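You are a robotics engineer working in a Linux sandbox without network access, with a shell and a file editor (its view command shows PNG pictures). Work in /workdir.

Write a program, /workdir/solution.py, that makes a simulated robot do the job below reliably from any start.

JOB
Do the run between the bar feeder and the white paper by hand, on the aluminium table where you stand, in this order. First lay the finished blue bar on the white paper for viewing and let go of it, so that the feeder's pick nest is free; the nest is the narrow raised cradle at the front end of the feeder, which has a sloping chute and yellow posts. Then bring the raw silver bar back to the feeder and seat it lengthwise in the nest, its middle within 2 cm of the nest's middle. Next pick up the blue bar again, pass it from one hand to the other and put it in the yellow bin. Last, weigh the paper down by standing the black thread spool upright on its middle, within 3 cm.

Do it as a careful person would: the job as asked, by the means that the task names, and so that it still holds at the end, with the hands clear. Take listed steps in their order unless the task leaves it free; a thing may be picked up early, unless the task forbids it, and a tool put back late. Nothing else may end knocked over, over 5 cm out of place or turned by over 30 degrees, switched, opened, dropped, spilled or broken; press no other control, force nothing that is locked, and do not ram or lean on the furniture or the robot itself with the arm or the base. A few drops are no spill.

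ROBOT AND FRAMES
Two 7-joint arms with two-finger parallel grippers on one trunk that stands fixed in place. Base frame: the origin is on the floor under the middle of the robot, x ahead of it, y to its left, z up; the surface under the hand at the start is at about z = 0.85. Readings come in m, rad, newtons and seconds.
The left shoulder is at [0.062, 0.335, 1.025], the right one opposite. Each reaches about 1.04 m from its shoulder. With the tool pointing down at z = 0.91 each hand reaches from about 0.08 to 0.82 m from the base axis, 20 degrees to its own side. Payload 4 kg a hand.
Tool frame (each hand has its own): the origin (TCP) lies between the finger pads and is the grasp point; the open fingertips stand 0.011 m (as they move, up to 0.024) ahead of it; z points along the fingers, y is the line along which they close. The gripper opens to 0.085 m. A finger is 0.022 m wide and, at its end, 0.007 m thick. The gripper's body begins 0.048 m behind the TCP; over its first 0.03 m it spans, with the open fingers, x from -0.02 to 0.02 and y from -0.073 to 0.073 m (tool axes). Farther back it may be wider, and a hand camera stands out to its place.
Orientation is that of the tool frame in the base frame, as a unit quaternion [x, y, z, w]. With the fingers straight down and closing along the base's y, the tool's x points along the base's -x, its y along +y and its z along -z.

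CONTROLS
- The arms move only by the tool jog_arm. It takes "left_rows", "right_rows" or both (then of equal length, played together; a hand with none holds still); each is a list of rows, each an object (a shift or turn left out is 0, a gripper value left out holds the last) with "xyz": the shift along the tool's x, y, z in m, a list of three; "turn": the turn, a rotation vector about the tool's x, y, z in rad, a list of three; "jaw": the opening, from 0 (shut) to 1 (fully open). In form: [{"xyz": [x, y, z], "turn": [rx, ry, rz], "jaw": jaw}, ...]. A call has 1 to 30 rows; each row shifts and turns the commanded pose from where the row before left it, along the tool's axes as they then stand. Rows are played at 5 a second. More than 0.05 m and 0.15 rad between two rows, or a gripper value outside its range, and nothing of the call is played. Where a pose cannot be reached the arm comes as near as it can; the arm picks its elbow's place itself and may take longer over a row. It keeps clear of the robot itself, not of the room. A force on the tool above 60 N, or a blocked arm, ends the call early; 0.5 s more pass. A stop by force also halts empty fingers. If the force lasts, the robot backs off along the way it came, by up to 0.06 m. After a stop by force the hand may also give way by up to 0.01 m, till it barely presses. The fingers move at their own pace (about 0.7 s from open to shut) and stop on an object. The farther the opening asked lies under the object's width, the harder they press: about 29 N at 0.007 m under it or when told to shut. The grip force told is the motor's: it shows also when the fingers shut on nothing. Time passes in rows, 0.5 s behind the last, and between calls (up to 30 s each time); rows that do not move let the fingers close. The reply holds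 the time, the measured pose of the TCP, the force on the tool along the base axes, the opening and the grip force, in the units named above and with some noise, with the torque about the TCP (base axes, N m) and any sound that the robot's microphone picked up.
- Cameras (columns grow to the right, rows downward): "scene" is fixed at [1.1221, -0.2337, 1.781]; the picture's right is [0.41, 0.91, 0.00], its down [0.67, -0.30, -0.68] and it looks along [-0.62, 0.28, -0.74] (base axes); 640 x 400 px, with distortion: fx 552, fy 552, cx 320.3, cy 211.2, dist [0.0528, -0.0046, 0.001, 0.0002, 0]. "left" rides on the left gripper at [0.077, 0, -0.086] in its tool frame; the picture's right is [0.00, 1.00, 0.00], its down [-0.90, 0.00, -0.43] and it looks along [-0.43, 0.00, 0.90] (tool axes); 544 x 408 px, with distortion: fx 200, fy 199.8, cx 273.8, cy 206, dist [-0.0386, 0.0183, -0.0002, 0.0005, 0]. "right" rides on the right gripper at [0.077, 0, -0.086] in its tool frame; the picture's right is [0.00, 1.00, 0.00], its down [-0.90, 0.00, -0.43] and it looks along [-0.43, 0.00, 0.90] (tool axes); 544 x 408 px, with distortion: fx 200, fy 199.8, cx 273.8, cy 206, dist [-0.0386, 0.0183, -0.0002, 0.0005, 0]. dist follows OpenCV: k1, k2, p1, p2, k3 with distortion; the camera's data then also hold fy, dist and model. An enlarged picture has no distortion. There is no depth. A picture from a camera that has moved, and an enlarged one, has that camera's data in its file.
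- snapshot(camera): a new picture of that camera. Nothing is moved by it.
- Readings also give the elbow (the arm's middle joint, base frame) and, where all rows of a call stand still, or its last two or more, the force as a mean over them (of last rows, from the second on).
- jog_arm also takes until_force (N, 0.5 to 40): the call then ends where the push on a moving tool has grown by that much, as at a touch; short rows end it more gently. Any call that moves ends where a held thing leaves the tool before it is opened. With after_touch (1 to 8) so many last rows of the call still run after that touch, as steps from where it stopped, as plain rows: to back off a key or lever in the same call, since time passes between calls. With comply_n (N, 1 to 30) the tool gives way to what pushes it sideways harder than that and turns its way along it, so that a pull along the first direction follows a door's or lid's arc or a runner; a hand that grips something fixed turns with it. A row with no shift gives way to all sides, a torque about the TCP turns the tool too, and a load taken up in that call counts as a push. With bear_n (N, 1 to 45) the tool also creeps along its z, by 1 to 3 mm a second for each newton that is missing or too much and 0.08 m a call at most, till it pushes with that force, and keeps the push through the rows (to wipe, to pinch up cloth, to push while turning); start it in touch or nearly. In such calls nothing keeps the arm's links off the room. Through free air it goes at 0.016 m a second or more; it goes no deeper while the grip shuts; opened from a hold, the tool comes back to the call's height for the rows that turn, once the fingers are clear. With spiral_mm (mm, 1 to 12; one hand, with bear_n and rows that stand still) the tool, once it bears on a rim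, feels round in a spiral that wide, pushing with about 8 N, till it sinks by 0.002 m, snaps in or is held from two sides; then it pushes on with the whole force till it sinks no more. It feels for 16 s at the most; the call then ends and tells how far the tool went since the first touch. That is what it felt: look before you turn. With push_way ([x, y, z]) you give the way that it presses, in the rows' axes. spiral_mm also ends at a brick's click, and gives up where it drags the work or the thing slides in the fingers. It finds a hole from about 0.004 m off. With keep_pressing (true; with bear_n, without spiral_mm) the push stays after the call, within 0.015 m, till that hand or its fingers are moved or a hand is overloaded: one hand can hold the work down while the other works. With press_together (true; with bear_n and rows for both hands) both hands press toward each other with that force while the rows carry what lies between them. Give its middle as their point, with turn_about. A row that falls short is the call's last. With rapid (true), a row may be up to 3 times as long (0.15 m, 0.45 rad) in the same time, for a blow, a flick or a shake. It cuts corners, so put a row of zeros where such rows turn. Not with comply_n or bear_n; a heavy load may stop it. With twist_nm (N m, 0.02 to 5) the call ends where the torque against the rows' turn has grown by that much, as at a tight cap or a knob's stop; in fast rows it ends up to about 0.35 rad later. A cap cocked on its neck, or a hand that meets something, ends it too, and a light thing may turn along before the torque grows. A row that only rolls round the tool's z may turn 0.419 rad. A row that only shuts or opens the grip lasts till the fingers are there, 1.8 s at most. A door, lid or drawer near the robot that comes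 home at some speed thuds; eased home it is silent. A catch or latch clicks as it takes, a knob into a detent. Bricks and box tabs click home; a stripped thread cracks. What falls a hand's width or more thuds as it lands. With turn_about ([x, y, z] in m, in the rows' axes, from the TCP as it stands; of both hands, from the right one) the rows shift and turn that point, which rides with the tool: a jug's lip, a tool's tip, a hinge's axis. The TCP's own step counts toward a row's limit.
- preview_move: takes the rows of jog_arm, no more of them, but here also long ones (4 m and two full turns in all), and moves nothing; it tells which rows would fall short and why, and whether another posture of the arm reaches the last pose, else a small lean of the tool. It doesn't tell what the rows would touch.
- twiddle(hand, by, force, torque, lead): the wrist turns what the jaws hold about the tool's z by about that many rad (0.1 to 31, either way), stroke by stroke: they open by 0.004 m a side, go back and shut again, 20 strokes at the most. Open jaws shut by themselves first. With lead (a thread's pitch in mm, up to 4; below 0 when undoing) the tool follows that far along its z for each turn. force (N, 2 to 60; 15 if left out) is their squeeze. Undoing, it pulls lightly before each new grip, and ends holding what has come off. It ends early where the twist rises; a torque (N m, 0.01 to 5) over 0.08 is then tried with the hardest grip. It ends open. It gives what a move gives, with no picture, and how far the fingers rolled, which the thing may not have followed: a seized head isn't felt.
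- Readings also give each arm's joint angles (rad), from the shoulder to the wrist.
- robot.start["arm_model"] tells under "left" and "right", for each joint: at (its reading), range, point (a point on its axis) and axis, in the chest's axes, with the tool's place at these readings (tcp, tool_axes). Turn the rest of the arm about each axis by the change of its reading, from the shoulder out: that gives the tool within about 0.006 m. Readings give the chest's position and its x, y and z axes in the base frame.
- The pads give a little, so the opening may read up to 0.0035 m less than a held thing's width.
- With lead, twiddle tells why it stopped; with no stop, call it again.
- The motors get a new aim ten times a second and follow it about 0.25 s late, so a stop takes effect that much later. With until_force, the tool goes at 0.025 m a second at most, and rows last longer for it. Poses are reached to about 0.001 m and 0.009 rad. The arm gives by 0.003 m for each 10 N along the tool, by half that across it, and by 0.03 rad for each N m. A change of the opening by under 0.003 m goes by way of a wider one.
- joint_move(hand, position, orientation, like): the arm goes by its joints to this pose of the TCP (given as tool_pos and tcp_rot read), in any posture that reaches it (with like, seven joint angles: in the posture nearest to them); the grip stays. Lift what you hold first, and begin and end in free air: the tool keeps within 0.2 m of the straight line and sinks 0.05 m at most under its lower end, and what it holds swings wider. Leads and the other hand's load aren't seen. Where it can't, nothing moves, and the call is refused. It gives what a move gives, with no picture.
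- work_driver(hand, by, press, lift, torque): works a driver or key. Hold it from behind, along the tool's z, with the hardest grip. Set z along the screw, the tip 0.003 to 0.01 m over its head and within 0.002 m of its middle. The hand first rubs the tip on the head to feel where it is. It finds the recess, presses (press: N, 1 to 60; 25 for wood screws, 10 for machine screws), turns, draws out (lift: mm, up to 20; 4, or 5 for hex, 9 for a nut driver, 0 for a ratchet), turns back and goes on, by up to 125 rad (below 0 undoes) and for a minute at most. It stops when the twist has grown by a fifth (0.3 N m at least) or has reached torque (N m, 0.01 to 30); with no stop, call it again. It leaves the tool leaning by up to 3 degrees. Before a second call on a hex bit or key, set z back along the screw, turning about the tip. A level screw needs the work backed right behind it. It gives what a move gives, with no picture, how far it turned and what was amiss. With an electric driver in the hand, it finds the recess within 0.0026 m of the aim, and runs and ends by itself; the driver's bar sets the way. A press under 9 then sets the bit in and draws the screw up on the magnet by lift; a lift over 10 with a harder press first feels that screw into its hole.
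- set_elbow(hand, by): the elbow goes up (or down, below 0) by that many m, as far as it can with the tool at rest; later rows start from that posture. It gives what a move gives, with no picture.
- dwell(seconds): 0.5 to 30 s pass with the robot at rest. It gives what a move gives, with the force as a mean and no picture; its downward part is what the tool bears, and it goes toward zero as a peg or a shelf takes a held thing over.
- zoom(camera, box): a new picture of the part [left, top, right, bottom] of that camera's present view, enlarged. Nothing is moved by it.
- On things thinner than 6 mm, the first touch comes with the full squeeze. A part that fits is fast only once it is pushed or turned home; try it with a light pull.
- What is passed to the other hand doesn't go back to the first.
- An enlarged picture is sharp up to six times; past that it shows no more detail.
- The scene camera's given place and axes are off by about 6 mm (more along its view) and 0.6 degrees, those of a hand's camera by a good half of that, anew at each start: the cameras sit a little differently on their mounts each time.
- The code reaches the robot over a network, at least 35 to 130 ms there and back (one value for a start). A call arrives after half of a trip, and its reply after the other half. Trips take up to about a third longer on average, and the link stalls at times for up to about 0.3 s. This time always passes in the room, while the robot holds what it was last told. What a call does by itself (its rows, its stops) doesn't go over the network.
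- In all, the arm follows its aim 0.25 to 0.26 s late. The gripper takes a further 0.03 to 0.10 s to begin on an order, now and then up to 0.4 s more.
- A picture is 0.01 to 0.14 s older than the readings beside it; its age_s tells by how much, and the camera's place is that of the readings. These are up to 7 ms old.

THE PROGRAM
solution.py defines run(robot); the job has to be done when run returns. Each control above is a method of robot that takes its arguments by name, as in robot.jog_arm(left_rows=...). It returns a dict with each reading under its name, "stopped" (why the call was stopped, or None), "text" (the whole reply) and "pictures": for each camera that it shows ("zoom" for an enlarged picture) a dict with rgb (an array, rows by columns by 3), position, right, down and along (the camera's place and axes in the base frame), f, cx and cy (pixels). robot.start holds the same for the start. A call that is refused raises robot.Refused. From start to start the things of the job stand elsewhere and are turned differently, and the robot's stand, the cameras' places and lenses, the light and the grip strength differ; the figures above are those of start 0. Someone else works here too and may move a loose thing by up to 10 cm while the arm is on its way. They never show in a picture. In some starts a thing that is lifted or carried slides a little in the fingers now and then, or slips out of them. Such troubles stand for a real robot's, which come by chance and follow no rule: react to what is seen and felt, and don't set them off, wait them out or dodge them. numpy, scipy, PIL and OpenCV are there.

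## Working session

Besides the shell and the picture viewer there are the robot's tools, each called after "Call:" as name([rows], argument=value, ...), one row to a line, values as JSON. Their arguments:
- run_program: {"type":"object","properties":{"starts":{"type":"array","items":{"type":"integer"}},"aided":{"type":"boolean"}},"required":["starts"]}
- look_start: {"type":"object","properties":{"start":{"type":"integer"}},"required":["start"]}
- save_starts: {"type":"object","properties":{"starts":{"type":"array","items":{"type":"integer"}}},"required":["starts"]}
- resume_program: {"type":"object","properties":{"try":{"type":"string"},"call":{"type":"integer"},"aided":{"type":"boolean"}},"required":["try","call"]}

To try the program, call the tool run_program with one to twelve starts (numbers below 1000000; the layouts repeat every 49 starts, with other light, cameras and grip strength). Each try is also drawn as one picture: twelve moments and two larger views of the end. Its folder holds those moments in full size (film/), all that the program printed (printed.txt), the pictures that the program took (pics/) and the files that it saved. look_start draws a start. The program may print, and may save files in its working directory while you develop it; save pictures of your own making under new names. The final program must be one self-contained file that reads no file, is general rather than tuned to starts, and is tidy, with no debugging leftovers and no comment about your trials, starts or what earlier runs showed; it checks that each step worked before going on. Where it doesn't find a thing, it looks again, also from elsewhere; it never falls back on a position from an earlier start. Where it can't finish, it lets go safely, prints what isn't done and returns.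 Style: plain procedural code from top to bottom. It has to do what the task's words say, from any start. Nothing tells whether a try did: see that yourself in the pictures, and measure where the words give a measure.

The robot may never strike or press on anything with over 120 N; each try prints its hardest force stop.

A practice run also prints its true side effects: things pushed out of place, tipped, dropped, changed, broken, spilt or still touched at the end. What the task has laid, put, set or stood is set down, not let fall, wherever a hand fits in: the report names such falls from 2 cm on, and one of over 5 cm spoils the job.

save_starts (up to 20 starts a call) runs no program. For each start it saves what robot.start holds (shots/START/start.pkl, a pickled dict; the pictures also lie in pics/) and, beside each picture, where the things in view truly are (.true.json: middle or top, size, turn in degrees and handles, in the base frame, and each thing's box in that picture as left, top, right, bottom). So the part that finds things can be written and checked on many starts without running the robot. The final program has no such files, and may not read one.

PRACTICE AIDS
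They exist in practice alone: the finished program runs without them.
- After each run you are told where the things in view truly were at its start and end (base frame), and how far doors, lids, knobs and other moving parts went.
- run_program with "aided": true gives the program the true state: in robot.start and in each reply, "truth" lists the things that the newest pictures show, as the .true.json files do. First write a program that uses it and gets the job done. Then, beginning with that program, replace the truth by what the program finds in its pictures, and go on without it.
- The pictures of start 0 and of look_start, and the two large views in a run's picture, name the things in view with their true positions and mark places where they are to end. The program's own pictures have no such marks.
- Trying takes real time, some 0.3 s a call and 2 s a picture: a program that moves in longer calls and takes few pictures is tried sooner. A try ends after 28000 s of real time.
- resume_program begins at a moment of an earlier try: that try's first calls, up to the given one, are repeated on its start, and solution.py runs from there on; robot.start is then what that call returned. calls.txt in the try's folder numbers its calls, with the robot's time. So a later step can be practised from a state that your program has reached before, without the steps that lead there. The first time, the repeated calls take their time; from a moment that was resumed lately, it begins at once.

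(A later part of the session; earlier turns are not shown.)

```bash
cd /workdir; cat src/b_fit.py
```

```text
# ---------------------------------------------------------------- fitting shapes to pictures

def colour_mask(view, colour):
    """Where the picture has this colour, as 0 or 1."""
    if colour not in view["maps"]:
        smooth = cv2.GaussianBlur(view["rgb"], (0, 0), 0.7)
        hue, strength, light = cv2.split(cv2.cvtColor(smooth, cv2.COLOR_RGB2HSV))
        mask = {"blue": (hue > 94) & (hue < 120) & (strength > 95) & (light > 25),
                "yellow": (hue > 16) & (hue < 34) & (strength > 140) & (light > 50),
                "red": ((hue < 9) | (hue > 171)) & (strength > 105) & (light > 45),
                "black": (light < 0.45 * np.percentile(light, 80)) & ((strength < 110) | (light < 25))}[colour]
        view["maps"][colour] = (mask & (view["free"] > 0)).astype(np.float32)
    return view["maps"][colour]


def edge_field(rgb, free):
    """Edge direction as (cos, sin) of the doubled angle, near 1 long on any clear edge whatever its contrast."""
    smooth = cv2.GaussianBlur(rgb.astype(np.float32), (0, 0), 0.9)
    across, down = cv2.Sobel(smooth, -1, 1, 0, scale=0.125), cv2.Sobel(smooth, -1, 0, 1, scale=0.125)
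    field = np.dstack([(across ** 2 - down ** 2).mean(2), 2 * (across * down).mean(2)])
    power = np.linalg.norm(field, axis=2)
    noise = 12 * np.median(power[free > 0]) + 0.5 if free.any() else 1.0
    level = 0.5 * (cv2.dilate(power, np.ones((5, 5), np.uint8)) + power) + noise
    return (field * (free / level)[..., None]).astype(np.float32)


def edge_map(view, blur):
    """The view's edge field, spread over about 2 ** blur pixels."""
    if ("edges", blur) not in view["maps"]:
        view["maps"]["edges", blur] = (cv2.GaussianBlur(edge_map(view, 0), (0, 0), 2 ** (blur - 1)) if blur
                                       else edge_field(view["rgb"], view["free"]))
    return view["maps"]["edges", blur]


def read_map(view, image, points):
    """The image's values where the points, an array of (poses, samples, 3), fall in the view; 0 outside."""
    pixels = np.clip(project(view, points), -9, 9999).astype(np.float32)
    return np.concatenate([cv2.remap(image, pixels[first:first + 30000], None, cv2.INTER_LINEAR)
                           for first in range(0, len(pixels), 30000)])


def share_of(views, colour, points):
    """What share of the points show this colour, of those that the hands leave in sight."""
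    seen = sum(read_map(view, view["free"], points[None]).sum() for view in views)
    return sum(read_map(view, colour_mask(view, colour), points[None]).sum() for view in views) / max(seen, 1)


def box_edges(half, centre=np.eye(4)):
    points = apply(centre, corners(half))
    return [(points[i], points[j]) for i, j in itertools.combinations(range(8), 2) if i ^ j in (1, 2, 4)]


def edge_samples(segments, spacing):
    """Points along the segments, and the direction of the edge at each."""
    points, directions = [], []
    for first, last in segments:
        count = int(np.clip(round(np.linalg.norm(last - first) / spacing), 1, 24))
        points += [first + (last - first) * (index + 0.5) / count for index in range(count)]
        directions += [unit(last - first)] * count
    return np.array(points), np.array(directions)


def loop_edges(points):
    return list(zip(points, np.roll(points, 1, 0)))


def rectangle(half_x, half_y, height):
    return np.array([(x * half_x, y * half_y, height) for x, y in ((-1, -1), (1, -1), (1, 1), (-1, 1))])


BAR_SIDES = [np.roll(rectangle(*(np.roll(BAR, -axis)[:2] - CHAMFER), side * BAR[axis - 1]), axis, 1)
             for axis in range(3) for side in (-1, 1)]
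BAR_CORNERS = np.vstack(BAR_SIDES)
THREAD = np.vstack([ring(radius, z, 32) for radius, z in ((32.5, -42), (35.3, -37), (34.5, 29), (30, 34))]) * MM


def outline_of(name):
    """The edges by which the thing is recognised, in its own frame."""
    if name == "feeder":
        level = [FEEDER_LEVEL[part] for part in ("end stop", "near rail", "near post", "cover")]
        solids = part_solids(np.eye(4), level) + part_solids(seat_of(np.eye(4)), FEEDER_SLOPED.values())
        return edge_samples([edge for pose, half, _ in solids for edge in box_edges(half, pose)], 7 * MM)
    if name == "paper":
        return edge_samples(loop_edges(rectangle(*PAPER)), 10 * MM)
    if name == "bin":
        rim, floor = loop_edges(rectangle(116.5, 74, 125) * MM), loop_edges(rectangle(110.5, 68.5, 4) * MM)
        front = np.array([(114, -60, 76), (114, 60, 76)]) * MM
        return edge_samples([rim[0], rim[1], rim[3], front] + floor, 8 * MM)
    return edge_samples([edge for side in BAR_SIDES for edge in loop_edges(side)], 3 * MM)


def edge_score(views, outline, pose, solids, trials, blur=0.0):
    """For each trial pose near this pose, how well the outline agrees with the edges, and how much of it shows."""
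    points, directions = outline
    total, count = np.zeros(len(trials)), 0
    for view in views:
        eye, placed = view["pose"][:3, 3], apply(pose, points)
        seen = (read_map(view, view["free"], placed[None])[0] > 0) & ~hidden(eye, placed, solids)
        if seen.sum() < 8:
            continue
        way = unit(project(view, apply(pose, points + directions * MM)[seen]) - project(view, placed[seen]))
        normal = np.column_stack([way[:, 1] ** 2 - way[:, 0] ** 2, -2 * way[:, 0] * way[:, 1]])
        spread = blur * view["f"] / np.linalg.norm(placed[seen].mean(0) - eye)
        field = edge_map(view, int(np.clip(round(np.log2(max(2 * spread, 1))), 0, 5)))
        total += np.sum(read_map(view, field, apply(trials, points[seen])) * normal, (1, 2))
        count += seen.sum()
    return total / (count + 30)


def fit_edges(views, outline, pose, solids_at, doubt, rounds=14):
    """The pose near this one that best meets the edges, and its score.

    The doubt is how far to search, along and about the pose's own axes; a zero holds that freedom.
    """
    random = np.random.default_rng(0)
    doubt = np.array(doubt, float)
    spread = np.diag(doubt ** 2)
    for _ in range(rounds):
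        steps = random.multivariate_normal(np.zeros(6), spread, 240) * (doubt > 0)
        steps[0] = 0
        trials = pose @ make_pose(steps[:, :3], turn(steps[:, 3:]))
        blur = 0.3 * np.sqrt(np.trace(spread[:3, :3]) / np.count_nonzero(doubt[:3]))
        best = steps[np.argsort(-edge_score(views, outline, pose, solids_at(pose), trials, blur))[:16]]
        pose = pose @ make_pose(best[:, :3].mean(0), turn(best[:, 3:].mean(0)))
        spread = 0.3 * spread + 0.8 * np.cov(best.T)
    return pose, edge_score(views, outline, pose, solids_at(pose), pose[None])[0]


def fit_thing(world, name, views, starts, doubt, screens=()):
    """The best edge fit from any of the start poses, and its score."""
    others, outline = obstacles(world, without=name) + list(screens), outline_of(name)

    def solids_at(pose):
        return others + ([(pose, BAR - 0.7 * MM, 0.0)] if name in BARS else solids_of(name, pose) * (name != "bin"))

    return max((fit_edges(views, outline, start, solids_at, doubt) for start in starts), key=lambda fit: fit[1])


def in_plane(shift, yaw):
    return [shift, shift, 0, 0, 0, yaw]


def unmasked(view):
    return dict(view, free=np.ones_like(view["free"]), maps={})


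def mount_error(views, mount):
    """How a hand camera really sits, from where it sees the pads of the fully open fingers."""
    inner, outer, tip, root = 42.5, 50, 11, -26.5
    lines = [((11, inner, root), (11, inner, tip - 4)), ((11, outer, root), (11, outer, tip - 4)),
             ((-11, inner, root), (-11, inner, tip - 4)), ((-7, inner, tip), (7, inner, tip)),
             ((11, inner, root), (11, outer, root))]
    segments = [apply(np.linalg.inv(mount), np.array(line) * [MM, side * MM, MM]) for line in lines for side in (-1, 1)]
    whole = [dict(unmasked(view), pose=np.eye(4)) for view in views]
    seen, score = fit_edges(whole, edge_samples(segments, 1.5 * MM), np.eye(4), lambda at: [], [3 * MM] * 3 + [0] * 3)
    return np.linalg.inv(seen) if score > 0.27 else np.eye(4)


COMPASS = ring(1.0, 0.0, 32)[:, :2]


def silhouette(view, colour, point, radius, solids):
    """How far the blob of this colour round the point reaches each way, and where it may go on unseen."""
    mask = np.zeros_like(view["free"])
    scale = view["f"] / np.linalg.norm(point - view["pose"][:3, 3])
    cv2.circle(mask, np.clip(project(view, point), -9999, 9999).astype(int).tolist(), int(radius * scale), 1, -1)
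    speck = np.ones((max(1, int(2 * MM * scale)) | 1,) * 2, np.uint8)
    whole = cv2.morphologyEx(colour_mask(view, colour).astype(np.uint8), cv2.MORPH_OPEN, speck)
    _, labels = cv2.connectedComponents(whole)
    areas = np.bincount(labels[(mask > 0) & (whole > 0)], minlength=1)
    if areas.max() < 12:
        return None
    rows, columns = np.nonzero(np.isin(labels, np.flatnonzero(areas > 0.2 * areas.max())))
    pixels = np.column_stack([columns, rows])
    hull = cv2.convexHull(pixels.astype(np.int32))[:, 0]
    ends = hull[np.argmax(hull @ COMPASS.T, 0)]
    cut = cv2.erode(view["free"], np.ones((7, 7), np.uint8), borderValue=0)[ends[:, 1], ends[:, 0]] == 0
    eye = view["pose"][:3, 3]
    cut |= hidden(eye, eye + rays(view, ends + 3 * COMPASS) * view["f"] / scale, solids, slack=0.03)
    return {"view": view, "reach": np.sum(ends * COMPASS, 1) + 0.3, "cut": cut, "middle": pixels.mean(0), "scale": scale}


def hull_gaps(blobs, points):
    """By how many millimetres the points' picture reaches beyond each blob, each way."""
    gaps = []
    for blob in blobs:
        gap = ((project(blob["view"], points) @ COMPASS.T).max(0) - blob["reach"]) / blob["scale"] / MM
        gaps.append(np.where(blob["cut"], np.minimum(gap, 0), gap))
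    return np.concatenate(gaps)


def fit_hull(blobs, points, starts, freedoms, grain=1.0):
    """The best of the poses, reached from the starts, that give the points these silhouettes, and its misfit in mm."""
    def moved(start, values):
        step = np.zeros(6)
        step[freedoms] = values
        return start @ make_pose(step[:3] * 0.05, turn(step[3:]))

    fits = []
    for start in starts:
        result = least_squares(lambda values: hull_gaps(blobs, apply(moved(start, values), points)),
                               np.zeros(len(freedoms)), loss="soft_l1", f_scale=grain, max_nfev=30)
        fits.append((result.cost, moved(start, result.x), np.percentile(np.abs(result.fun), 70)))
    return min(fits, key=lambda fit: fit[0])[1:]


def crossing_of(blobs, height):
    """Where the lines of sight to the blobs meet, drawn weakly toward this height."""
    matrix, target = 0.002 * np.outer(UP, UP), 0.002 * height * UP
    for blob in blobs:
        way = rays(blob["view"], blob["middle"])
        across = np.eye(3) - np.outer(way, way)
        matrix, target = matrix + across, target + across @ blob["view"]["pose"][:3, 3]
    return np.linalg.solve(matrix, target)


def blobs_in(views, colour, point, radius, solids=()):
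    return [blob for blob in (silhouette(view, colour, point, radius, solids) for view in views) if blob]


def upright_bar(pose):
    """The same bar with its z through whichever long side faces most upward."""
    options = pose @ make_pose(rotation=about("x", np.arange(4) * np.pi / 2))
    return options[np.argmax(options[:, 2, 2])]


def lies_flat(pose):
    return abs(pose[2, 3] - TABLE - BAR[2]) < 4 * MM and abs(pose[2, 0]) < 0.1


def laid_flat(pose):
    return flat_pose(pose[0, 3], pose[1, 3], TABLE + BAR[2], yaw_of(pose))


def measure_blue_bar(world, views, guess):
    """One view tells how the bar has shifted on the face it lies on; several give any attitude."""
    blobs = blobs_in(views, "blue", guess[:3, 3], 0.07, obstacles(world, without="blue bar"))
    if len(blobs) < min(len(views), 2):
        return None
    if len(views) == 1:
        pose, misfit = fit_hull(blobs, BAR_CORNERS, [guess], [0, 1, 5])
        pose, score = fit_thing(world, "blue bar", views, [guess, pose], in_plane(MM, 0.015))
        return pose if score > (0.2 if misfit < 3.0 else 0.38) else None
    yaw, rise, roll = grid(np.radians([0, 45, 90, 135]), np.radians([0, 75]), np.radians([0, 45]))
    starts = make_pose(crossing_of(blobs, guess[2, 3]), about("z", yaw) @ about("y", rise) @ about("x", roll))
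    pose, misfit = fit_hull(blobs, BAR_CORNERS, starts, [0, 1, 2, 3, 4, 5])
    if misfit > 3.0:
        return None
    flat, flat_score = fit_thing(world, "blue bar", views, [laid_flat(pose)], in_plane(2 * MM, 0.03))
    pose, score = fit_thing(world, "blue bar", views, [pose], [MM, MM, MM, 0.08, 0.02, 0.02])
    return flat if lies_flat(pose) or flat_score > score else upright_bar(pose)


def has_room(world, name, pose):
    """Whether the thing fits here without cutting into any other."""
    return clearance(pose[None], body_balls(name), obstacles(world, without=name) + [TABLE_SOLID])[0] > -4 * MM


def measure_raw_bar(world, views, guess):
    starts = guess @ flat_pose(*grid(np.array([-8, 0, 8]) * MM, np.array([-5, 0, 5]) * MM), 0.0, 0.0)
    pose, score = fit_thing(world, "raw bar", views, starts, in_plane(2 * MM, 0.04))
    return pose if score > 0.3 and has_room(world, "raw bar", pose) else None


def measure_bin(world, views, guess):
    blobs = blobs_in(views, "yellow", guess[:3, 3] + 0.06 * UP, 0.08)
    if not blobs:
        return None
    points = corners(np.array([116.5, 74, 62.5]) * MM) + 62.5 * MM * UP
    starts = flat_pose(*crossing_of(blobs, TABLE + 0.08)[:2], TABLE, np.radians([0, 45, 90, 135]))
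    starts = np.array([guess, fit_hull(blobs, points, starts, [0, 1, 5], grain=3.0)[0]])
    starts = np.concatenate([starts, starts @ flat_pose(0.0, 0.0, 0.0, np.pi)])
    pose, score = fit_thing(world, "bin", views, starts, in_plane(3 * MM, 0.02))
    return pose if score > 0.25 else None


def standing_spool(views, name, guess):
    """A standing spool is found by its red core, and told from the other by the thread round that."""
    blobs = blobs_in(views, "red", guess[:3, 3] + 0.043 * UP, 0.025)
    if not blobs:
        return None
    points = np.vstack([ring(13.6 * MM, 45 * MM), ring(13.6 * MM, 39 * MM)])
    start = flat_pose(*crossing_of(blobs, TABLE + 0.088)[:2], TABLE + SPOOL_HEIGHT / 2, 0.0)
    pose, misfit = fit_hull(blobs, points, [start], [0, 1])
    black = share_of(views, "black", apply(pose, ring(21 * MM, 36 * MM))) > 0.35
    return pose if misfit < 1 + 3 / blobs[0]["scale"] / MM and black == (name == "black spool") else None


def red_width(view, pose):
    """How wide the red shows at the lower end of a spool in this pose."""
    across = unit(np.cross(pose[:3, 2], pose[:3, 3] - view["pose"][:3, 3]))
    y, z = np.meshgrid(np.arange(-25, 26) * MM, np.arange(-54, -41, 2) * MM)
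    points = pose[:3, 3] + y[..., None] * across + z[..., None] * pose[:3, 2]
    return read_map(view, colour_mask(view, "red"), points).max(0).sum() * MM


def lying_spool(world, views, guess):
    """The black spool on its side is found by its contour; its foot is the end with the wider red disc."""
    blobs = blobs_in(views, "black", guess[:3, 3], 0.05)
    if not blobs:
        return None
    radius, others = SPOOL_RADIUS["black spool"], obstacles(world, without="black spool")

    def fit(start, shift, yaw):
        order = cv2.convexHull(project(views[0], apply(start, THREAD)).astype(np.float32), returnPoints=False)
        contour = edge_samples(loop_edges(THREAD[order[:, 0]]), 4 * MM)
        return fit_edges(views[:1], contour, start, lambda pose: others, [0, shift, shift, yaw, 0, 0], rounds=10)

    x, y, yaw = grid((-0.015, 0.015), (-0.015, 0.015), np.radians(np.arange(0, 180, 30)))
    middle = crossing_of(blobs, TABLE + radius)
    starts = flat_pose(middle[0] + x, middle[1] + y, TABLE + radius, yaw) @ make_pose(rotation=about("y", np.pi / 2))
    pose = max((fit(start, 8 * MM, 0.15) for start in starts), key=lambda found: found[1])[0]
    ends = pose, pose @ make_pose([0, 0, -8 * MM], about("x", np.pi))
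    width, end = max((red_width(view, ends[end]), end) for view in views for end in (0, 1))
    pose, score = fit(ends[end if width > 34 * MM else 1 - end], 3 * MM, 0.05)
    return pose if score > 0.3 and share_of(views, "black", apply(pose, 0.7 * THREAD)) > 0.7 else None


def measure_spool(world, views, guess):
    pose = standing_spool(views, "black spool", guess) if guess[2, 2] > 0.7 or len(views) > 1 else None
    return lying_spool(world, views, guess) if pose is None else pose


def measure(world, name, views, guess):
    """The thing's pose as these close views show it near the guess; None if they don't show it there."""
    if name == "feeder":
        pose, score = fit_thing(world, name, views, [guess], in_plane(2.5 * MM, 0.01))
        return pose if score > 0.23 else None
    if name == "paper":
        pose, score = fit_thing(world, name, views, [guess], in_plane(4 * MM, 0.02))
        return pose if score > 0.27 else None
    return {"blue bar": measure_blue_bar, "raw bar": measure_raw_bar, "black spool": measure_spool,
            "bin": measure_bin}[name](world, views, guess)


def measure_in_hand(world, hand, view):
    """A held bar can only slide between the pads and swivel on them. It is taken to stay unless the view says not."""
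    name, known, tool = world["held"][hand][0], held_pose(world, hand), tool_pose(world, hand)
    views, palm, pinch = [unmasked(view)], part_solids(tool, [PALM]), tool @ make_pose(PINCH)
    swivel, sag = grid(np.radians([-24, -12, 0, 12, 24]), np.array([0, 6]) * MM)
    swivelled = pinch @ make_pose(np.outer(sag, UP), about("y", swivel)) @ np.linalg.inv(pinch) @ known
    slides = (np.linalg.inv(known) @ pinch)[0, 3] + np.arange(-56, 57, 7) * MM
    starts = [*swivelled, *(known @ make_pose(np.outer(slides, [1, 0, 0])))]
    stayed = fit_thing(world, name, views, [known], [MM, 0.6 * MM, 0.5 * MM, 0.005, 0.008, 0.01], palm)
    slid = fit_thing(world, name, views, starts, [2 * MM, 0.6 * MM, 1.5 * MM, 0.005, 0.04, 0.01], palm)
    pose, score = slid if slid[1] > stayed[1] + 0.025 else stayed
    return pose if score > 0.25 else known


# ---------------------------------------------------------------- finding things on the table

def peaks_of(scores, points, apart, count):
    """The indices of the best-scoring points that lie apart from each other."""
    scores, found = scores.astype(float), []
    while len(found) < count and scores.max() > 0:
        found.append(int(np.argmax(scores)))
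        scores[np.linalg.norm(points - points[found[-1]], axis=1) < apart] = 0
    return found


def colour_peaks(views, colour, size, heights, count):
    """Points over the table at which several views show a blob of this colour and about this size."""
    points = np.column_stack(grid(np.arange(0.2, 1.1, 0.006), np.arange(-0.8, 0.8, 0.006), TABLE + np.array(heights)))
    votes = np.zeros(len(points))
    for view in views:
        pixels = size * view["f"] / np.linalg.norm(view["pose"][:3, 3] - [0.6, 0.0, TABLE])
        near, far = (cv2.GaussianBlur(colour_mask(view, colour), (0, 0), pixels * k) for k in (0.5, 1.5))
        votes += np.sqrt(np.clip(2 * read_map(view, near - 0.7 * far, points[:, None])[:, 0], 0, 1.5))
    return [(points[index], votes[index]) for index in peaks_of(votes, points, 2 * size, count)]


def rectangle_peaks(views, half, height, solids, count):
    """Poses at which the views show the edges of a level rectangle at this height, best first."""
    cell = max(0.002, half[0] / 27)
    x, y = np.meshgrid(np.arange(0.15, 1.1, cell), np.arange(-0.6, 0.75, cell))
    points = np.dstack([x, y, np.full_like(x, height)])
    field, weight = 0.0, 0.6
    for view in views:
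        coloured = cv2.dilate(colour_mask(view, "yellow") + colour_mask(view, "blue"), np.ones((5, 5)))
        free = read_map(view, view["free"] * (coloured == 0), points)
        coarse = points[::4, ::4]
        blocked = hidden(view["pose"][:3, 3], coarse.reshape(-1, 3), solids, slack=-0.01).reshape(coarse.shape[:2])
        free[cv2.resize(blocked.astype(np.float32), x.shape[::-1]) > 0] = 0
        sharp = min(1.0, view["f"] * cell / (view["pose"][2, 3] - height))
        field = field + sharp * edge_field(read_map(view, view["rgb"], points), free)
        weight = weight + sharp * free
    field = cv2.GaussianBlur((field / weight[..., None]).astype(np.float32), (0, 0), 1.2)
    reach = int(np.linalg.norm(half[:2]) / cell) + 2
    ends = rectangle(half[0], half[1], 0.0)
    best, best_yaw = np.zeros(x.shape), np.zeros(x.shape)
    for yaw in np.arange(0, np.pi, 2.5 / reach):
        sides = []
        for index in range(4):
            first, last = ends[[index, (index + 1) % 4]] @ about("z", yaw).T / cell + reach
            line = np.zeros((2 * reach + 1,) * 2, np.uint8)
            cv2.line(line, np.rint(first[:2] * 16).astype(int).tolist(), np.rint(last[:2] * 16).astype(int).tolist(),
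                     255, 1, cv2.LINE_AA, 4)
            facing = (field @ np.float32([-np.cos(2 * yaw), -np.sin(2 * yaw)])) * (-1) ** index
            sides.append(cv2.filter2D(facing, -1, (line / line.sum()).astype(np.float32)))
        score = np.mean(np.sqrt(np.maximum(sides, 0)), 0) ** 2
        best_yaw[score > best] = yaw
        best = np.maximum(best, score)
    points = points.reshape(-1, 3)
    return [(flat_pose(*points[index], best_yaw.flat[index]), best.flat[index])
            for index in peaks_of(best.ravel(), points, half[0], count)]


def feeder_guesses(world, views):
    """The yellow posts give the feeder's rough place for each way it may be turned; its edges tell which is right."""
    posts = np.array([(42, 206, z) for z in range(-50, 180, 45)] + [(194, y, 178) for y in (195, 206, 217)]) * MM
    thin = []
    for view in views:
        yellow = colour_mask(view, "yellow")
        wide = cv2.dilate(cv2.morphologyEx(yellow, cv2.MORPH_OPEN, np.ones((25, 25))), np.ones((15, 15)))
        thin.append(cv2.GaussianBlur(cv2.dilate(yellow * (1 - wide), np.ones((3, 3))), (0, 0), 2))
    for yaw in sorted(np.radians(np.arange(-40, 41, 5)), key=abs):
        trials = flat_pose(*grid(np.arange(0.4, 1.1, 0.007), np.arange(-0.3, 0.7, 0.007)), TABLE + NEST_HEIGHT, yaw)
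        votes = sum(read_map(view, mask, apply(trials, posts)).mean(1) for view, mask in zip(views, thin))
        for index in peaks_of(votes, trials[:, :3, 3], 0.02, 5):
            pose, score = fit_thing(world, "feeder", hand_views(views), [trials[index]], in_plane(8 * MM, 0.02))
            if score > 0.24:
                yield pose


def raw_bar_guesses(world, views):
    """The feeder is full of bright edges, so places in the open count for more."""
    hull, fits = part_solids(world["things"]["feeder"], [FEEDER_HULL]), []
    for pose, _ in rectangle_peaks(views, BAR, TABLE + 2 * BAR[2], obstacles(world, without="raw bar"), 16):
        pose = laid_flat(pose)
        if over_table(world, pose[:3, 3], 0.0) and has_room(world, "raw bar", pose):
            pose, score = fit_thing(world, "raw bar", views, [pose], in_plane(2 * MM, 0.04))
            behind = np.mean([hidden(view["pose"][:3, 3], pose[None, :3, 3], hull) for view in views])
            fits.append((score * (1 - 0.4 * behind), pose))
    return [pose for _, pose in sorted(fits, key=lambda fit: -fit[0])]


def hand_views(views):
    return [view for view in views if view["camera"] != "scene"]


def guesses(world, name, views):
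    """Rough poses at which these wide views may show the thing, the likeliest first."""
    if name == "feeder":
        return list(itertools.islice(feeder_guesses(world, views), 1))
    if name == "blue bar":
        found = [make_pose(point) for point, _ in colour_peaks(views, "blue", 0.025, [0.015, 0.04, 0.065, 0.09], 4)]
    elif name == "bin":
        found = [make_pose(point - 0.06 * UP) for point, _ in colour_peaks(views, "yellow", 0.12, [0.06], 2)]
    elif name in SPOOL_RADIUS:
        peaks = colour_peaks(views, "red", 0.028, [0.088], 5)
        found = [standing_spool(hand_views(views), name, make_pose(point - 0.043 * UP))
                 for point, votes in peaks if votes > 0.3 * len(views)]
        if name == "black spool":
            found += [make_pose(point) for point, _ in colour_peaks(views, "black", 0.06, [SPOOL_HEIGHT / 2], 4)]
    elif name == "paper":
        found = [pose for pose, _ in rectangle_peaks(hand_views(views), PAPER, TABLE, obstacles(world), 4)]
    else:
        found = raw_bar_guesses(world, hand_views(views))
    return [pose for pose in found if pose is not None and over_table(world, pose[:3, 3], 0.0)][:3]
```

```bash
cd /workdir; cat src/c_plan.py
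```

```text
# ---------------------------------------------------------------- planning

def tightness(gap):
    """The cost of coming this near to something."""
    cost = 3 * np.maximum(1 - gap / (10 * MM), 0) ** 2 + np.maximum(3.5 - gap / MM, 0) ** 2
    return np.where(gap < 0.5 * MM, np.inf, cost)


def hand_cost(poses, opening, solids):
    """The same for the hand at these poses; its fingertips may come close to the table."""
    balls = hand_balls(opening)
    return tightness(np.minimum(clearance(poses, balls, solids), 5 * clearance(poses, balls, [TABLE_SOLID]) - 7 * MM))


def cheapest(costs, further, batch=600):
    """Yields (total, index) for the possible options, best first; the further cost is worked out only as needed."""
    order, waiting = np.argsort(costs)[:min(np.isfinite(costs).sum(), 120000)], []
    for first in range(0, len(order), batch):
        some = order[first:first + batch]
        while waiting and waiting[0][0] <= costs[some[0]]:
            yield heapq.heappop(waiting)
        for option in zip(costs[some] + further(some), some):
            if np.isfinite(option[0]):
                heapq.heappush(waiting, option)
    yield from sorted(waiting)


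def grips_of(name):
    """Ways to hold the thing from above, as tool poses in its frame, and their costs."""
    if name in SPOOL_RADIUS:
        pitch, height, back = grid(np.radians(np.arange(-75, 76, 7.5)), np.arange(0, 25, 6) * MM, [0, 5 * MM, 10 * MM])
        along, costs = 0 * pitch, (back / 0.012) ** 2 + ((height - 0.01) / 0.025) ** 2
    else:
        pitch, along, lift = grid(np.radians(np.arange(-60, 31, 7.5)), np.arange(-40, 41, 8) * MM,
                                  np.arange(0, 9, 2) * MM)
        height = lift + (10 * np.cos(pitch) + 11 * np.abs(np.sin(pitch)) - 8) * MM
        back, costs = np.full(len(pitch), PINCH[2]), (along / 0.04) ** 2 + (lift / 0.006) ** 2
    grips = make_pose(np.column_stack([along, 0 * along, height]), about("y", pitch) @ DOWN)
    return grips @ make_pose(np.outer(-back, UP)), costs + 0.5 * pitch ** 2 + np.maximum(pitch, 0)


def faces_of(name, pose, slanted=False):
    """The poses in which the thing looks the same, and their costs; or poses a little off these, for tight spots."""
    if name in SPOOL_RADIUS:
        return pose @ make_pose(rotation=about("z", np.radians(np.arange(0, 360, 15)))), np.zeros(24)
    rolls = [side * roll for side in (-1, 1) for roll in (6, 11, 15, 18, 21)] if slanted else [0]
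    quarter, roll, aside, flip = grid(range(4), np.radians(rolls), (0, 4, 8, 11) if slanted else [0], (0, np.pi))
    off = make_pose(np.outer(-np.sign(roll) * aside * MM, [0, 1, 0]), about("x", roll) @ about("z", flip))
    return pose @ make_pose(rotation=about("x", quarter * np.pi / 2)) @ off, 4 * np.abs(roll) + aside / 30


def goals_for(world, hand, name, place):
    """Poses in which the thing may be left at this place, and their costs."""
    things, solids = world["things"], obstacles(world, name)
    height = resting_height(name)
    if place == "nest":
        along, flip = grid(np.array([3, 7, 11]) * MM, (0, np.pi))
        return seat_of(things["feeder"]) @ flat_pose(along, 1.6 * MM, 0.0, flip), (along / 0.012) ** 2
    if place == "clear spot":
        x, y, drop, yaw = grid(np.arange(0.35, 0.8, 0.04), np.arange(-0.5, 0.5, 0.04), (0, 5 * MM, 12 * MM),
                               np.radians(np.arange(0, 360, 30)))
        goals = flat_pose(x, y, TABLE + height + drop, bearing_of(hand, flat_pose(x, y, 0.0, 0 * x)) + yaw)
        points = goals[:, :3, 3].astype(np.float32)
        room = np.min([distance_to(solid, points) for solid in solids + [(things["paper"], PAPER, 0.0)]], 0)
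        costs = 3 * np.linalg.norm(points - tool_pose(world, hand)[:3, 3], axis=1) + np.abs(np.sin(yaw))
        costs += 20 * np.maximum(0.16 - room, 0) + 600 * drop
        usable = (room > 0.07) & over_table(world, points, 0.08)
        return goals[usable], costs[usable]
    if place == "bin":
        spread, height = (np.arange(-60, 61, 15) * MM, np.arange(-36, 37, 6) * MM), height + BIN_FLOOR
    else:
        spread = ([0], [0]) if name in SPOOL_RADIUS else ([-0.03, 0, 0.03], [-0.05, 0, 0.05])
    x, y, yaw = grid(*spread, np.radians(np.arange(0, 360, 10)))
    goals = things[place] @ flat_pose(x, y, height, yaw)
    costs = (x ** 2 + y ** 2) / 0.01 + tightness(clearance(goals, body_balls(name), solids) - 2 * MM)
    return goals[np.isfinite(costs)], costs[np.isfinite(costs)]


def placings(world, hand, name, place, grips, grip_costs):
    """Yields (cost, the grip's index, goal) wherever the hand can let go with one of these grips, best first."""
    goals, goal_costs = goals_for(world, hand, name, place)
    usable, solids = np.flatnonzero(np.isfinite(grip_costs)), obstacles(world, name)
    if len(usable) and len(goals):
        costs = np.ravel([grip_costs[index] + goal_costs + strain(hand, goals @ grips[index]) for index in usable])
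        for cost, index in cheapest(costs, lambda some: hand_cost(
                goals[some % len(goals)] @ grips[usable[some // len(goals)]], RELEASE[name], solids)):
            yield cost, usable[index // len(goals)], goals[index % len(goals)]


def ways_out(world, hand, name, thing, grip, opening, depth=0.0):
    """The best straight shifts from this grip into the open, for the empty hand and with the load; or None."""
    solids, pose, shifts = obstacles(world, name), thing @ grip, []
    ways = unit(np.vstack([thing[:3, 2], UP, -pose[:3, 2], ring(1.0, 2.5, 8), ring(1.0, 1.0, 12), ring(1.0, 0.4, 12)]))
    for loaded, length in ((False, max(HOVER[name], depth)), (True, max(LIFT, depth))):
        steps = make_pose(ways[:, None] * np.linspace(0, length, 14)[:, None]).reshape(-1, 4, 4)
        if loaded:
            body = clearance(steps @ thing, body_balls(name), solids + [TABLE_SOLID])
            cost = hand_cost(steps @ pose, WIDTH[name], solids) + tightness(body - min(body[0], 0) + 3 * MM)
        else:
            cost = hand_cost(steps @ pose, opening, solids + solids_of(name, thing))
        cost = (cost + strain(hand, steps @ pose) / 4).reshape(len(ways), -1).mean(1)
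        cost += 0.3 * np.sign(np.arange(len(ways))) + 0.5 * (1 - ways[:, 2])
        if not np.isfinite(cost.min()):
            return None
        shifts.append(length * ways[np.argmin(cost)])
    return shifts


def workable_placing(world, hand, name, place, grips, grip_costs, accept=lambda index: True):
    """The best placing whose grip is accepted and that has ways in and out, as (cost, index, goal, shifts); or None."""
    chances, depth = {}, BIN_DEPTH + 0.015 if place == "bin" else 0.0
    for cost, index, goal in placings(world, hand, name, place, grips, grip_costs):
        if index not in chances:
            chances[index] = 12 if accept(index) else 0
        if chances[index]:
            chances[index] -= 1
            shifts = ways_out(world, hand, name, goal, grips[index], RELEASE[name], depth)
            if shifts:
                return cost, index, goal, shifts
        if len(chances) > 60:
            break
    return None


def plan_pick(world, hand, name, place, slanted=False):
    """A pick from which the place can be reached, as (cost, tool pose, grip, opening, ways out); or None."""
    grips, grip_costs = grips_of(name)
    if place == "other hand":
        grip_costs = grip_costs + ((apply(grips, PINCH[None])[:, 0, 0] + 0.036) / 0.008) ** 2
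    faces, face_costs = faces_of(name, world["things"][name], slanted)
    poses = faces[:, None] @ grips
    reach = face_costs[:, None] + grip_costs + strain(hand, poses)
    reach[np.isfinite(reach)] += hand_cost(poses[np.isfinite(reach)], WIDTH[name], obstacles(world, name)) / 2
    costs, usable = np.full((len(OPENINGS[name]),) + reach.shape, np.inf), np.isfinite(reach)
    for index, opening in enumerate(OPENINGS[name]):
        costs[index][usable] = reach[usable] + hand_cost(poses[usable], opening, obstacles(world))
    picks = {}

    def accept(index):
        opening, face = np.unravel_index(np.argmin(costs[..., index]), costs.shape[:2])
        opening, thing = OPENINGS[name][opening], world["things"][name]
        shifts = ways_out(world, hand, name, thing, np.linalg.inv(thing) @ poses[face, index], opening)
        picks[index] = poses[face, index], grips[index], opening, shifts
        return shifts is not None

    place = "paper" if place == "other hand" else place
    placing = workable_placing(world, hand, name, place, grips, costs.min((0, 1)), accept)
    return placing and (placing[0], *picks[placing[1]])


def plan_handover(world, giver, taker, place):
    """The giver's pose and the bar's face and grip for the taker, such that the place can then be reached; or None."""
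    name, held = world["held"][giver]
    grips, grip_costs = grips_of(name)
    faces, _ = faces_of(name, np.eye(4))
    takes = (np.linalg.inv(held) @ faces[:, None] @ grips).reshape(-1, 4, 4)
    solids = part_solids(np.eye(4), HAND_PARTS.values()) + solids_of(name, np.linalg.inv(held))
    gaps = [clearance(takes @ make_pose(-back * UP), hand_balls(OPENINGS[name][-1]), solids) for back in (0, 0.03, 0.06)]
    costs = np.tile(grip_costs, len(faces)) + tightness(np.min(gaps, 0) - 2 * MM)

    side = np.sign(SHOULDER[giver][1])
    lean, heading, twist = np.radians(grid((15, 30, 45), (0, 30, 60, 90, 120), np.arange(-135, 136, 15)))
    stands = leaning_pose([0.55, 0.0, TABLE + 0.15], lean, -side * heading) @ make_pose(rotation=about("z", twist))
    ease, turned = strain(giver, stands) + 0.3 * lean ** 2, np.zeros(len(takes), int)
    for index in np.flatnonzero(np.isfinite(costs)):
        poses = stands @ takes[index]
        apart = side * (wrist_of(stands) - wrist_of(poses))[:, 1]
        meeting = ease + strain(taker, poses) + 1 + poses[:, 2, 2] + (np.maximum(0.35 - apart, 0) / 0.1) ** 2
        costs[index], turned[index] = costs[index] + meeting.min(), np.argmin(meeting)
    costs = costs.reshape(len(faces), len(grips))
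    placing = workable_placing(world, taker, name, place, grips, costs.min(0))
    if not placing:
        return None

    face, room = np.argmin(costs[:, placing[1]]), obstacles(world) + [TABLE_SOLID]
    index = face * len(grips) + placing[1]
    x, y, z = grid(np.arange(0.45, 0.66, 0.05), np.arange(-0.1, 0.16, 0.05), np.arange(0.09, 0.25, 0.03))
    poses = make_pose(np.column_stack([x, side * y, TABLE + z]), stands[turned[index], :3, :3])
    totals = 4 * z + np.hypot(x - 0.55, y) + tightness(clearance(poses, load_balls(world, giver), room) / 4)
    for back in (0, 0.07):
        meets = poses @ takes[index] @ make_pose(-back * UP)
        totals += strain(taker, meets) + strain(giver, poses @ make_pose(-back * UP))
        totals += tightness(clearance(meets, hand_balls(FULL_OPENING), room) / 4)
    return (poses[np.argmin(totals)], faces[face], grips[placing[1]]) if np.isfinite(totals.min()) else None


def surroundings(world, hand):
    """All that this hand must keep clear of: the table, what stands on it, the other hand and its load."""
    other = OTHER[hand]
    solids = [TABLE_SOLID] + obstacles(world) + part_solids(tool_pose(world, other), HAND_PARTS.values())
    if other in world["held"]:
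        solids += solids_of(world["held"][other][0], held_pose(world, other))
    return solids


def arm_cost(world, hand, path):
    """The cost of the arm's links coming near the room, its joints near their ends, and its upper arm twisting."""
    angles, gaps = arm_along(world, hand, path)
    low, high = np.transpose(world["robot"].start["arm_model"][hand]["range"])
    cramp = np.clip(1 - np.minimum(angles - low, high - angles) / 0.1, 0, 3)
    return 0.1 * np.sum(np.minimum(1 - gaps / 0.04, 1) ** 2) + 0.03 * np.sum(cramp ** 2) + angles[-1, 2] ** 4


def plan_route(world, hand, goal):
    """The corners of a short way to the pose that keeps clear of the surroundings."""
    start, balls, solids = tool_pose(world, hand), load_balls(world, hand), surroundings(world, hand)
    routes = [[goal]]
    for level, back in itertools.product(TABLE + np.array([0.08, 0.12, 0.17, 0.23, 0.3]), (0.0, 0.8)):
        first, last = (shifted(pose, max(level - pose[2, 3], 0) * (UP - back * pose[:3, 2] * [1, 1, 0]))
                       for pose in (start, goal))
        middle = leaning_pose([0.58, 0.6 * SHOULDER[hand][1], level], 0.3)
        routes += [[first, goal], [last, goal], [first, last, goal], [first, middle, last, goal]]
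        routes += [[first, goal @ make_pose(-0.08 * UP), goal], [start @ make_pose(-0.08 * UP), last, goal]]
    least = min(3 * MM, clearance(start[None], balls, solids)[0] - MM)
    paths = [path_through(hand, [start] + route, 0.015, 0.06) for route in routes]
    costs = np.array([0.01 * len(path) + 0.03 * np.minimum(strain(hand, path), 10).sum() for path in paths])
    if hand in world["held"]:
        costs += [4 * path[:, 2, 3].max() + 0.1 * np.sum(~over_table(world, path[:, :3, 3], 0.06)) for path in paths]

    def hazard(some):
        gap = clearance(paths[some[0]], balls, solids)
        if gap.min() < least:
            return np.inf
        return 0.1 * np.sum(np.maximum(1 - gap / 0.035, 0) ** 2) + arm_cost(world, hand, paths[some[0]])

    for _, best in cheapest(costs, hazard, batch=1):
        return routes[best]
    raise Trouble(f"there is no clear way for the {hand} hand")


def plan_look(world, hand, point, way, distance):
    """A safe pose from which the hand's camera sees the point clear of the fingers, about along this way."""
    sights = unit(unit(np.array(way, float)) + np.vstack([np.zeros(3), ring(0.22, 0.0, 6), ring(0.45, 0.0, 6)]))
    solids = surroundings(world, hand)
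    blocked = np.array([hidden(point - distance * sight, point[None], solids, slack=0.04)[0] for sight in sights])
    sight, farther, lean, heading, twist = grid(range(len(sights)), (1.0, 1.2, 1.45), np.radians(np.arange(0, 61, 10)),
                                                np.radians(np.arange(-90, 91, 30)), np.radians([-50, -25, 0, 25, 50]))
    sight = sight.astype(int)
    poses = leaning_pose(np.zeros(3), lean, bearing_of(hand, make_pose(point)) + heading)
    poses = poses @ make_pose(rotation=about("z", twist))
    cameras = poses @ world["mount"][hand]
    poses[:, :3, 3] = point - (distance * farther)[:, None] * sights[sight] - cameras[:, :3, 3]
    aim = cameras[:, :3, :3] @ unit(np.array([0, -0.5 if hand in world["held"] else -0.38, 1]))
    off_aim = np.linalg.norm(aim - sights[sight], axis=1)
    costs = np.where(off_aim < 0.35, 8 * off_aim ** 2, np.inf) + strain(hand, poses) + 2 * (farther - 1)
    costs += 12 * np.sum((sights[sight] - sights[0]) ** 2, 1) + 5 * blocked[sight]
    costs += 0.15 * np.linalg.norm(poses[:, :3, :3] - tool_pose(world, hand)[:3, :3], axis=(1, 2))
    balls = load_balls(world, hand)
    for _, best in cheapest(costs, lambda some: tightness(clearance(poses[some], balls, solids) / 2 - 10 * MM)):
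        return poses[best]
    raise Trouble("no place to look from")
```

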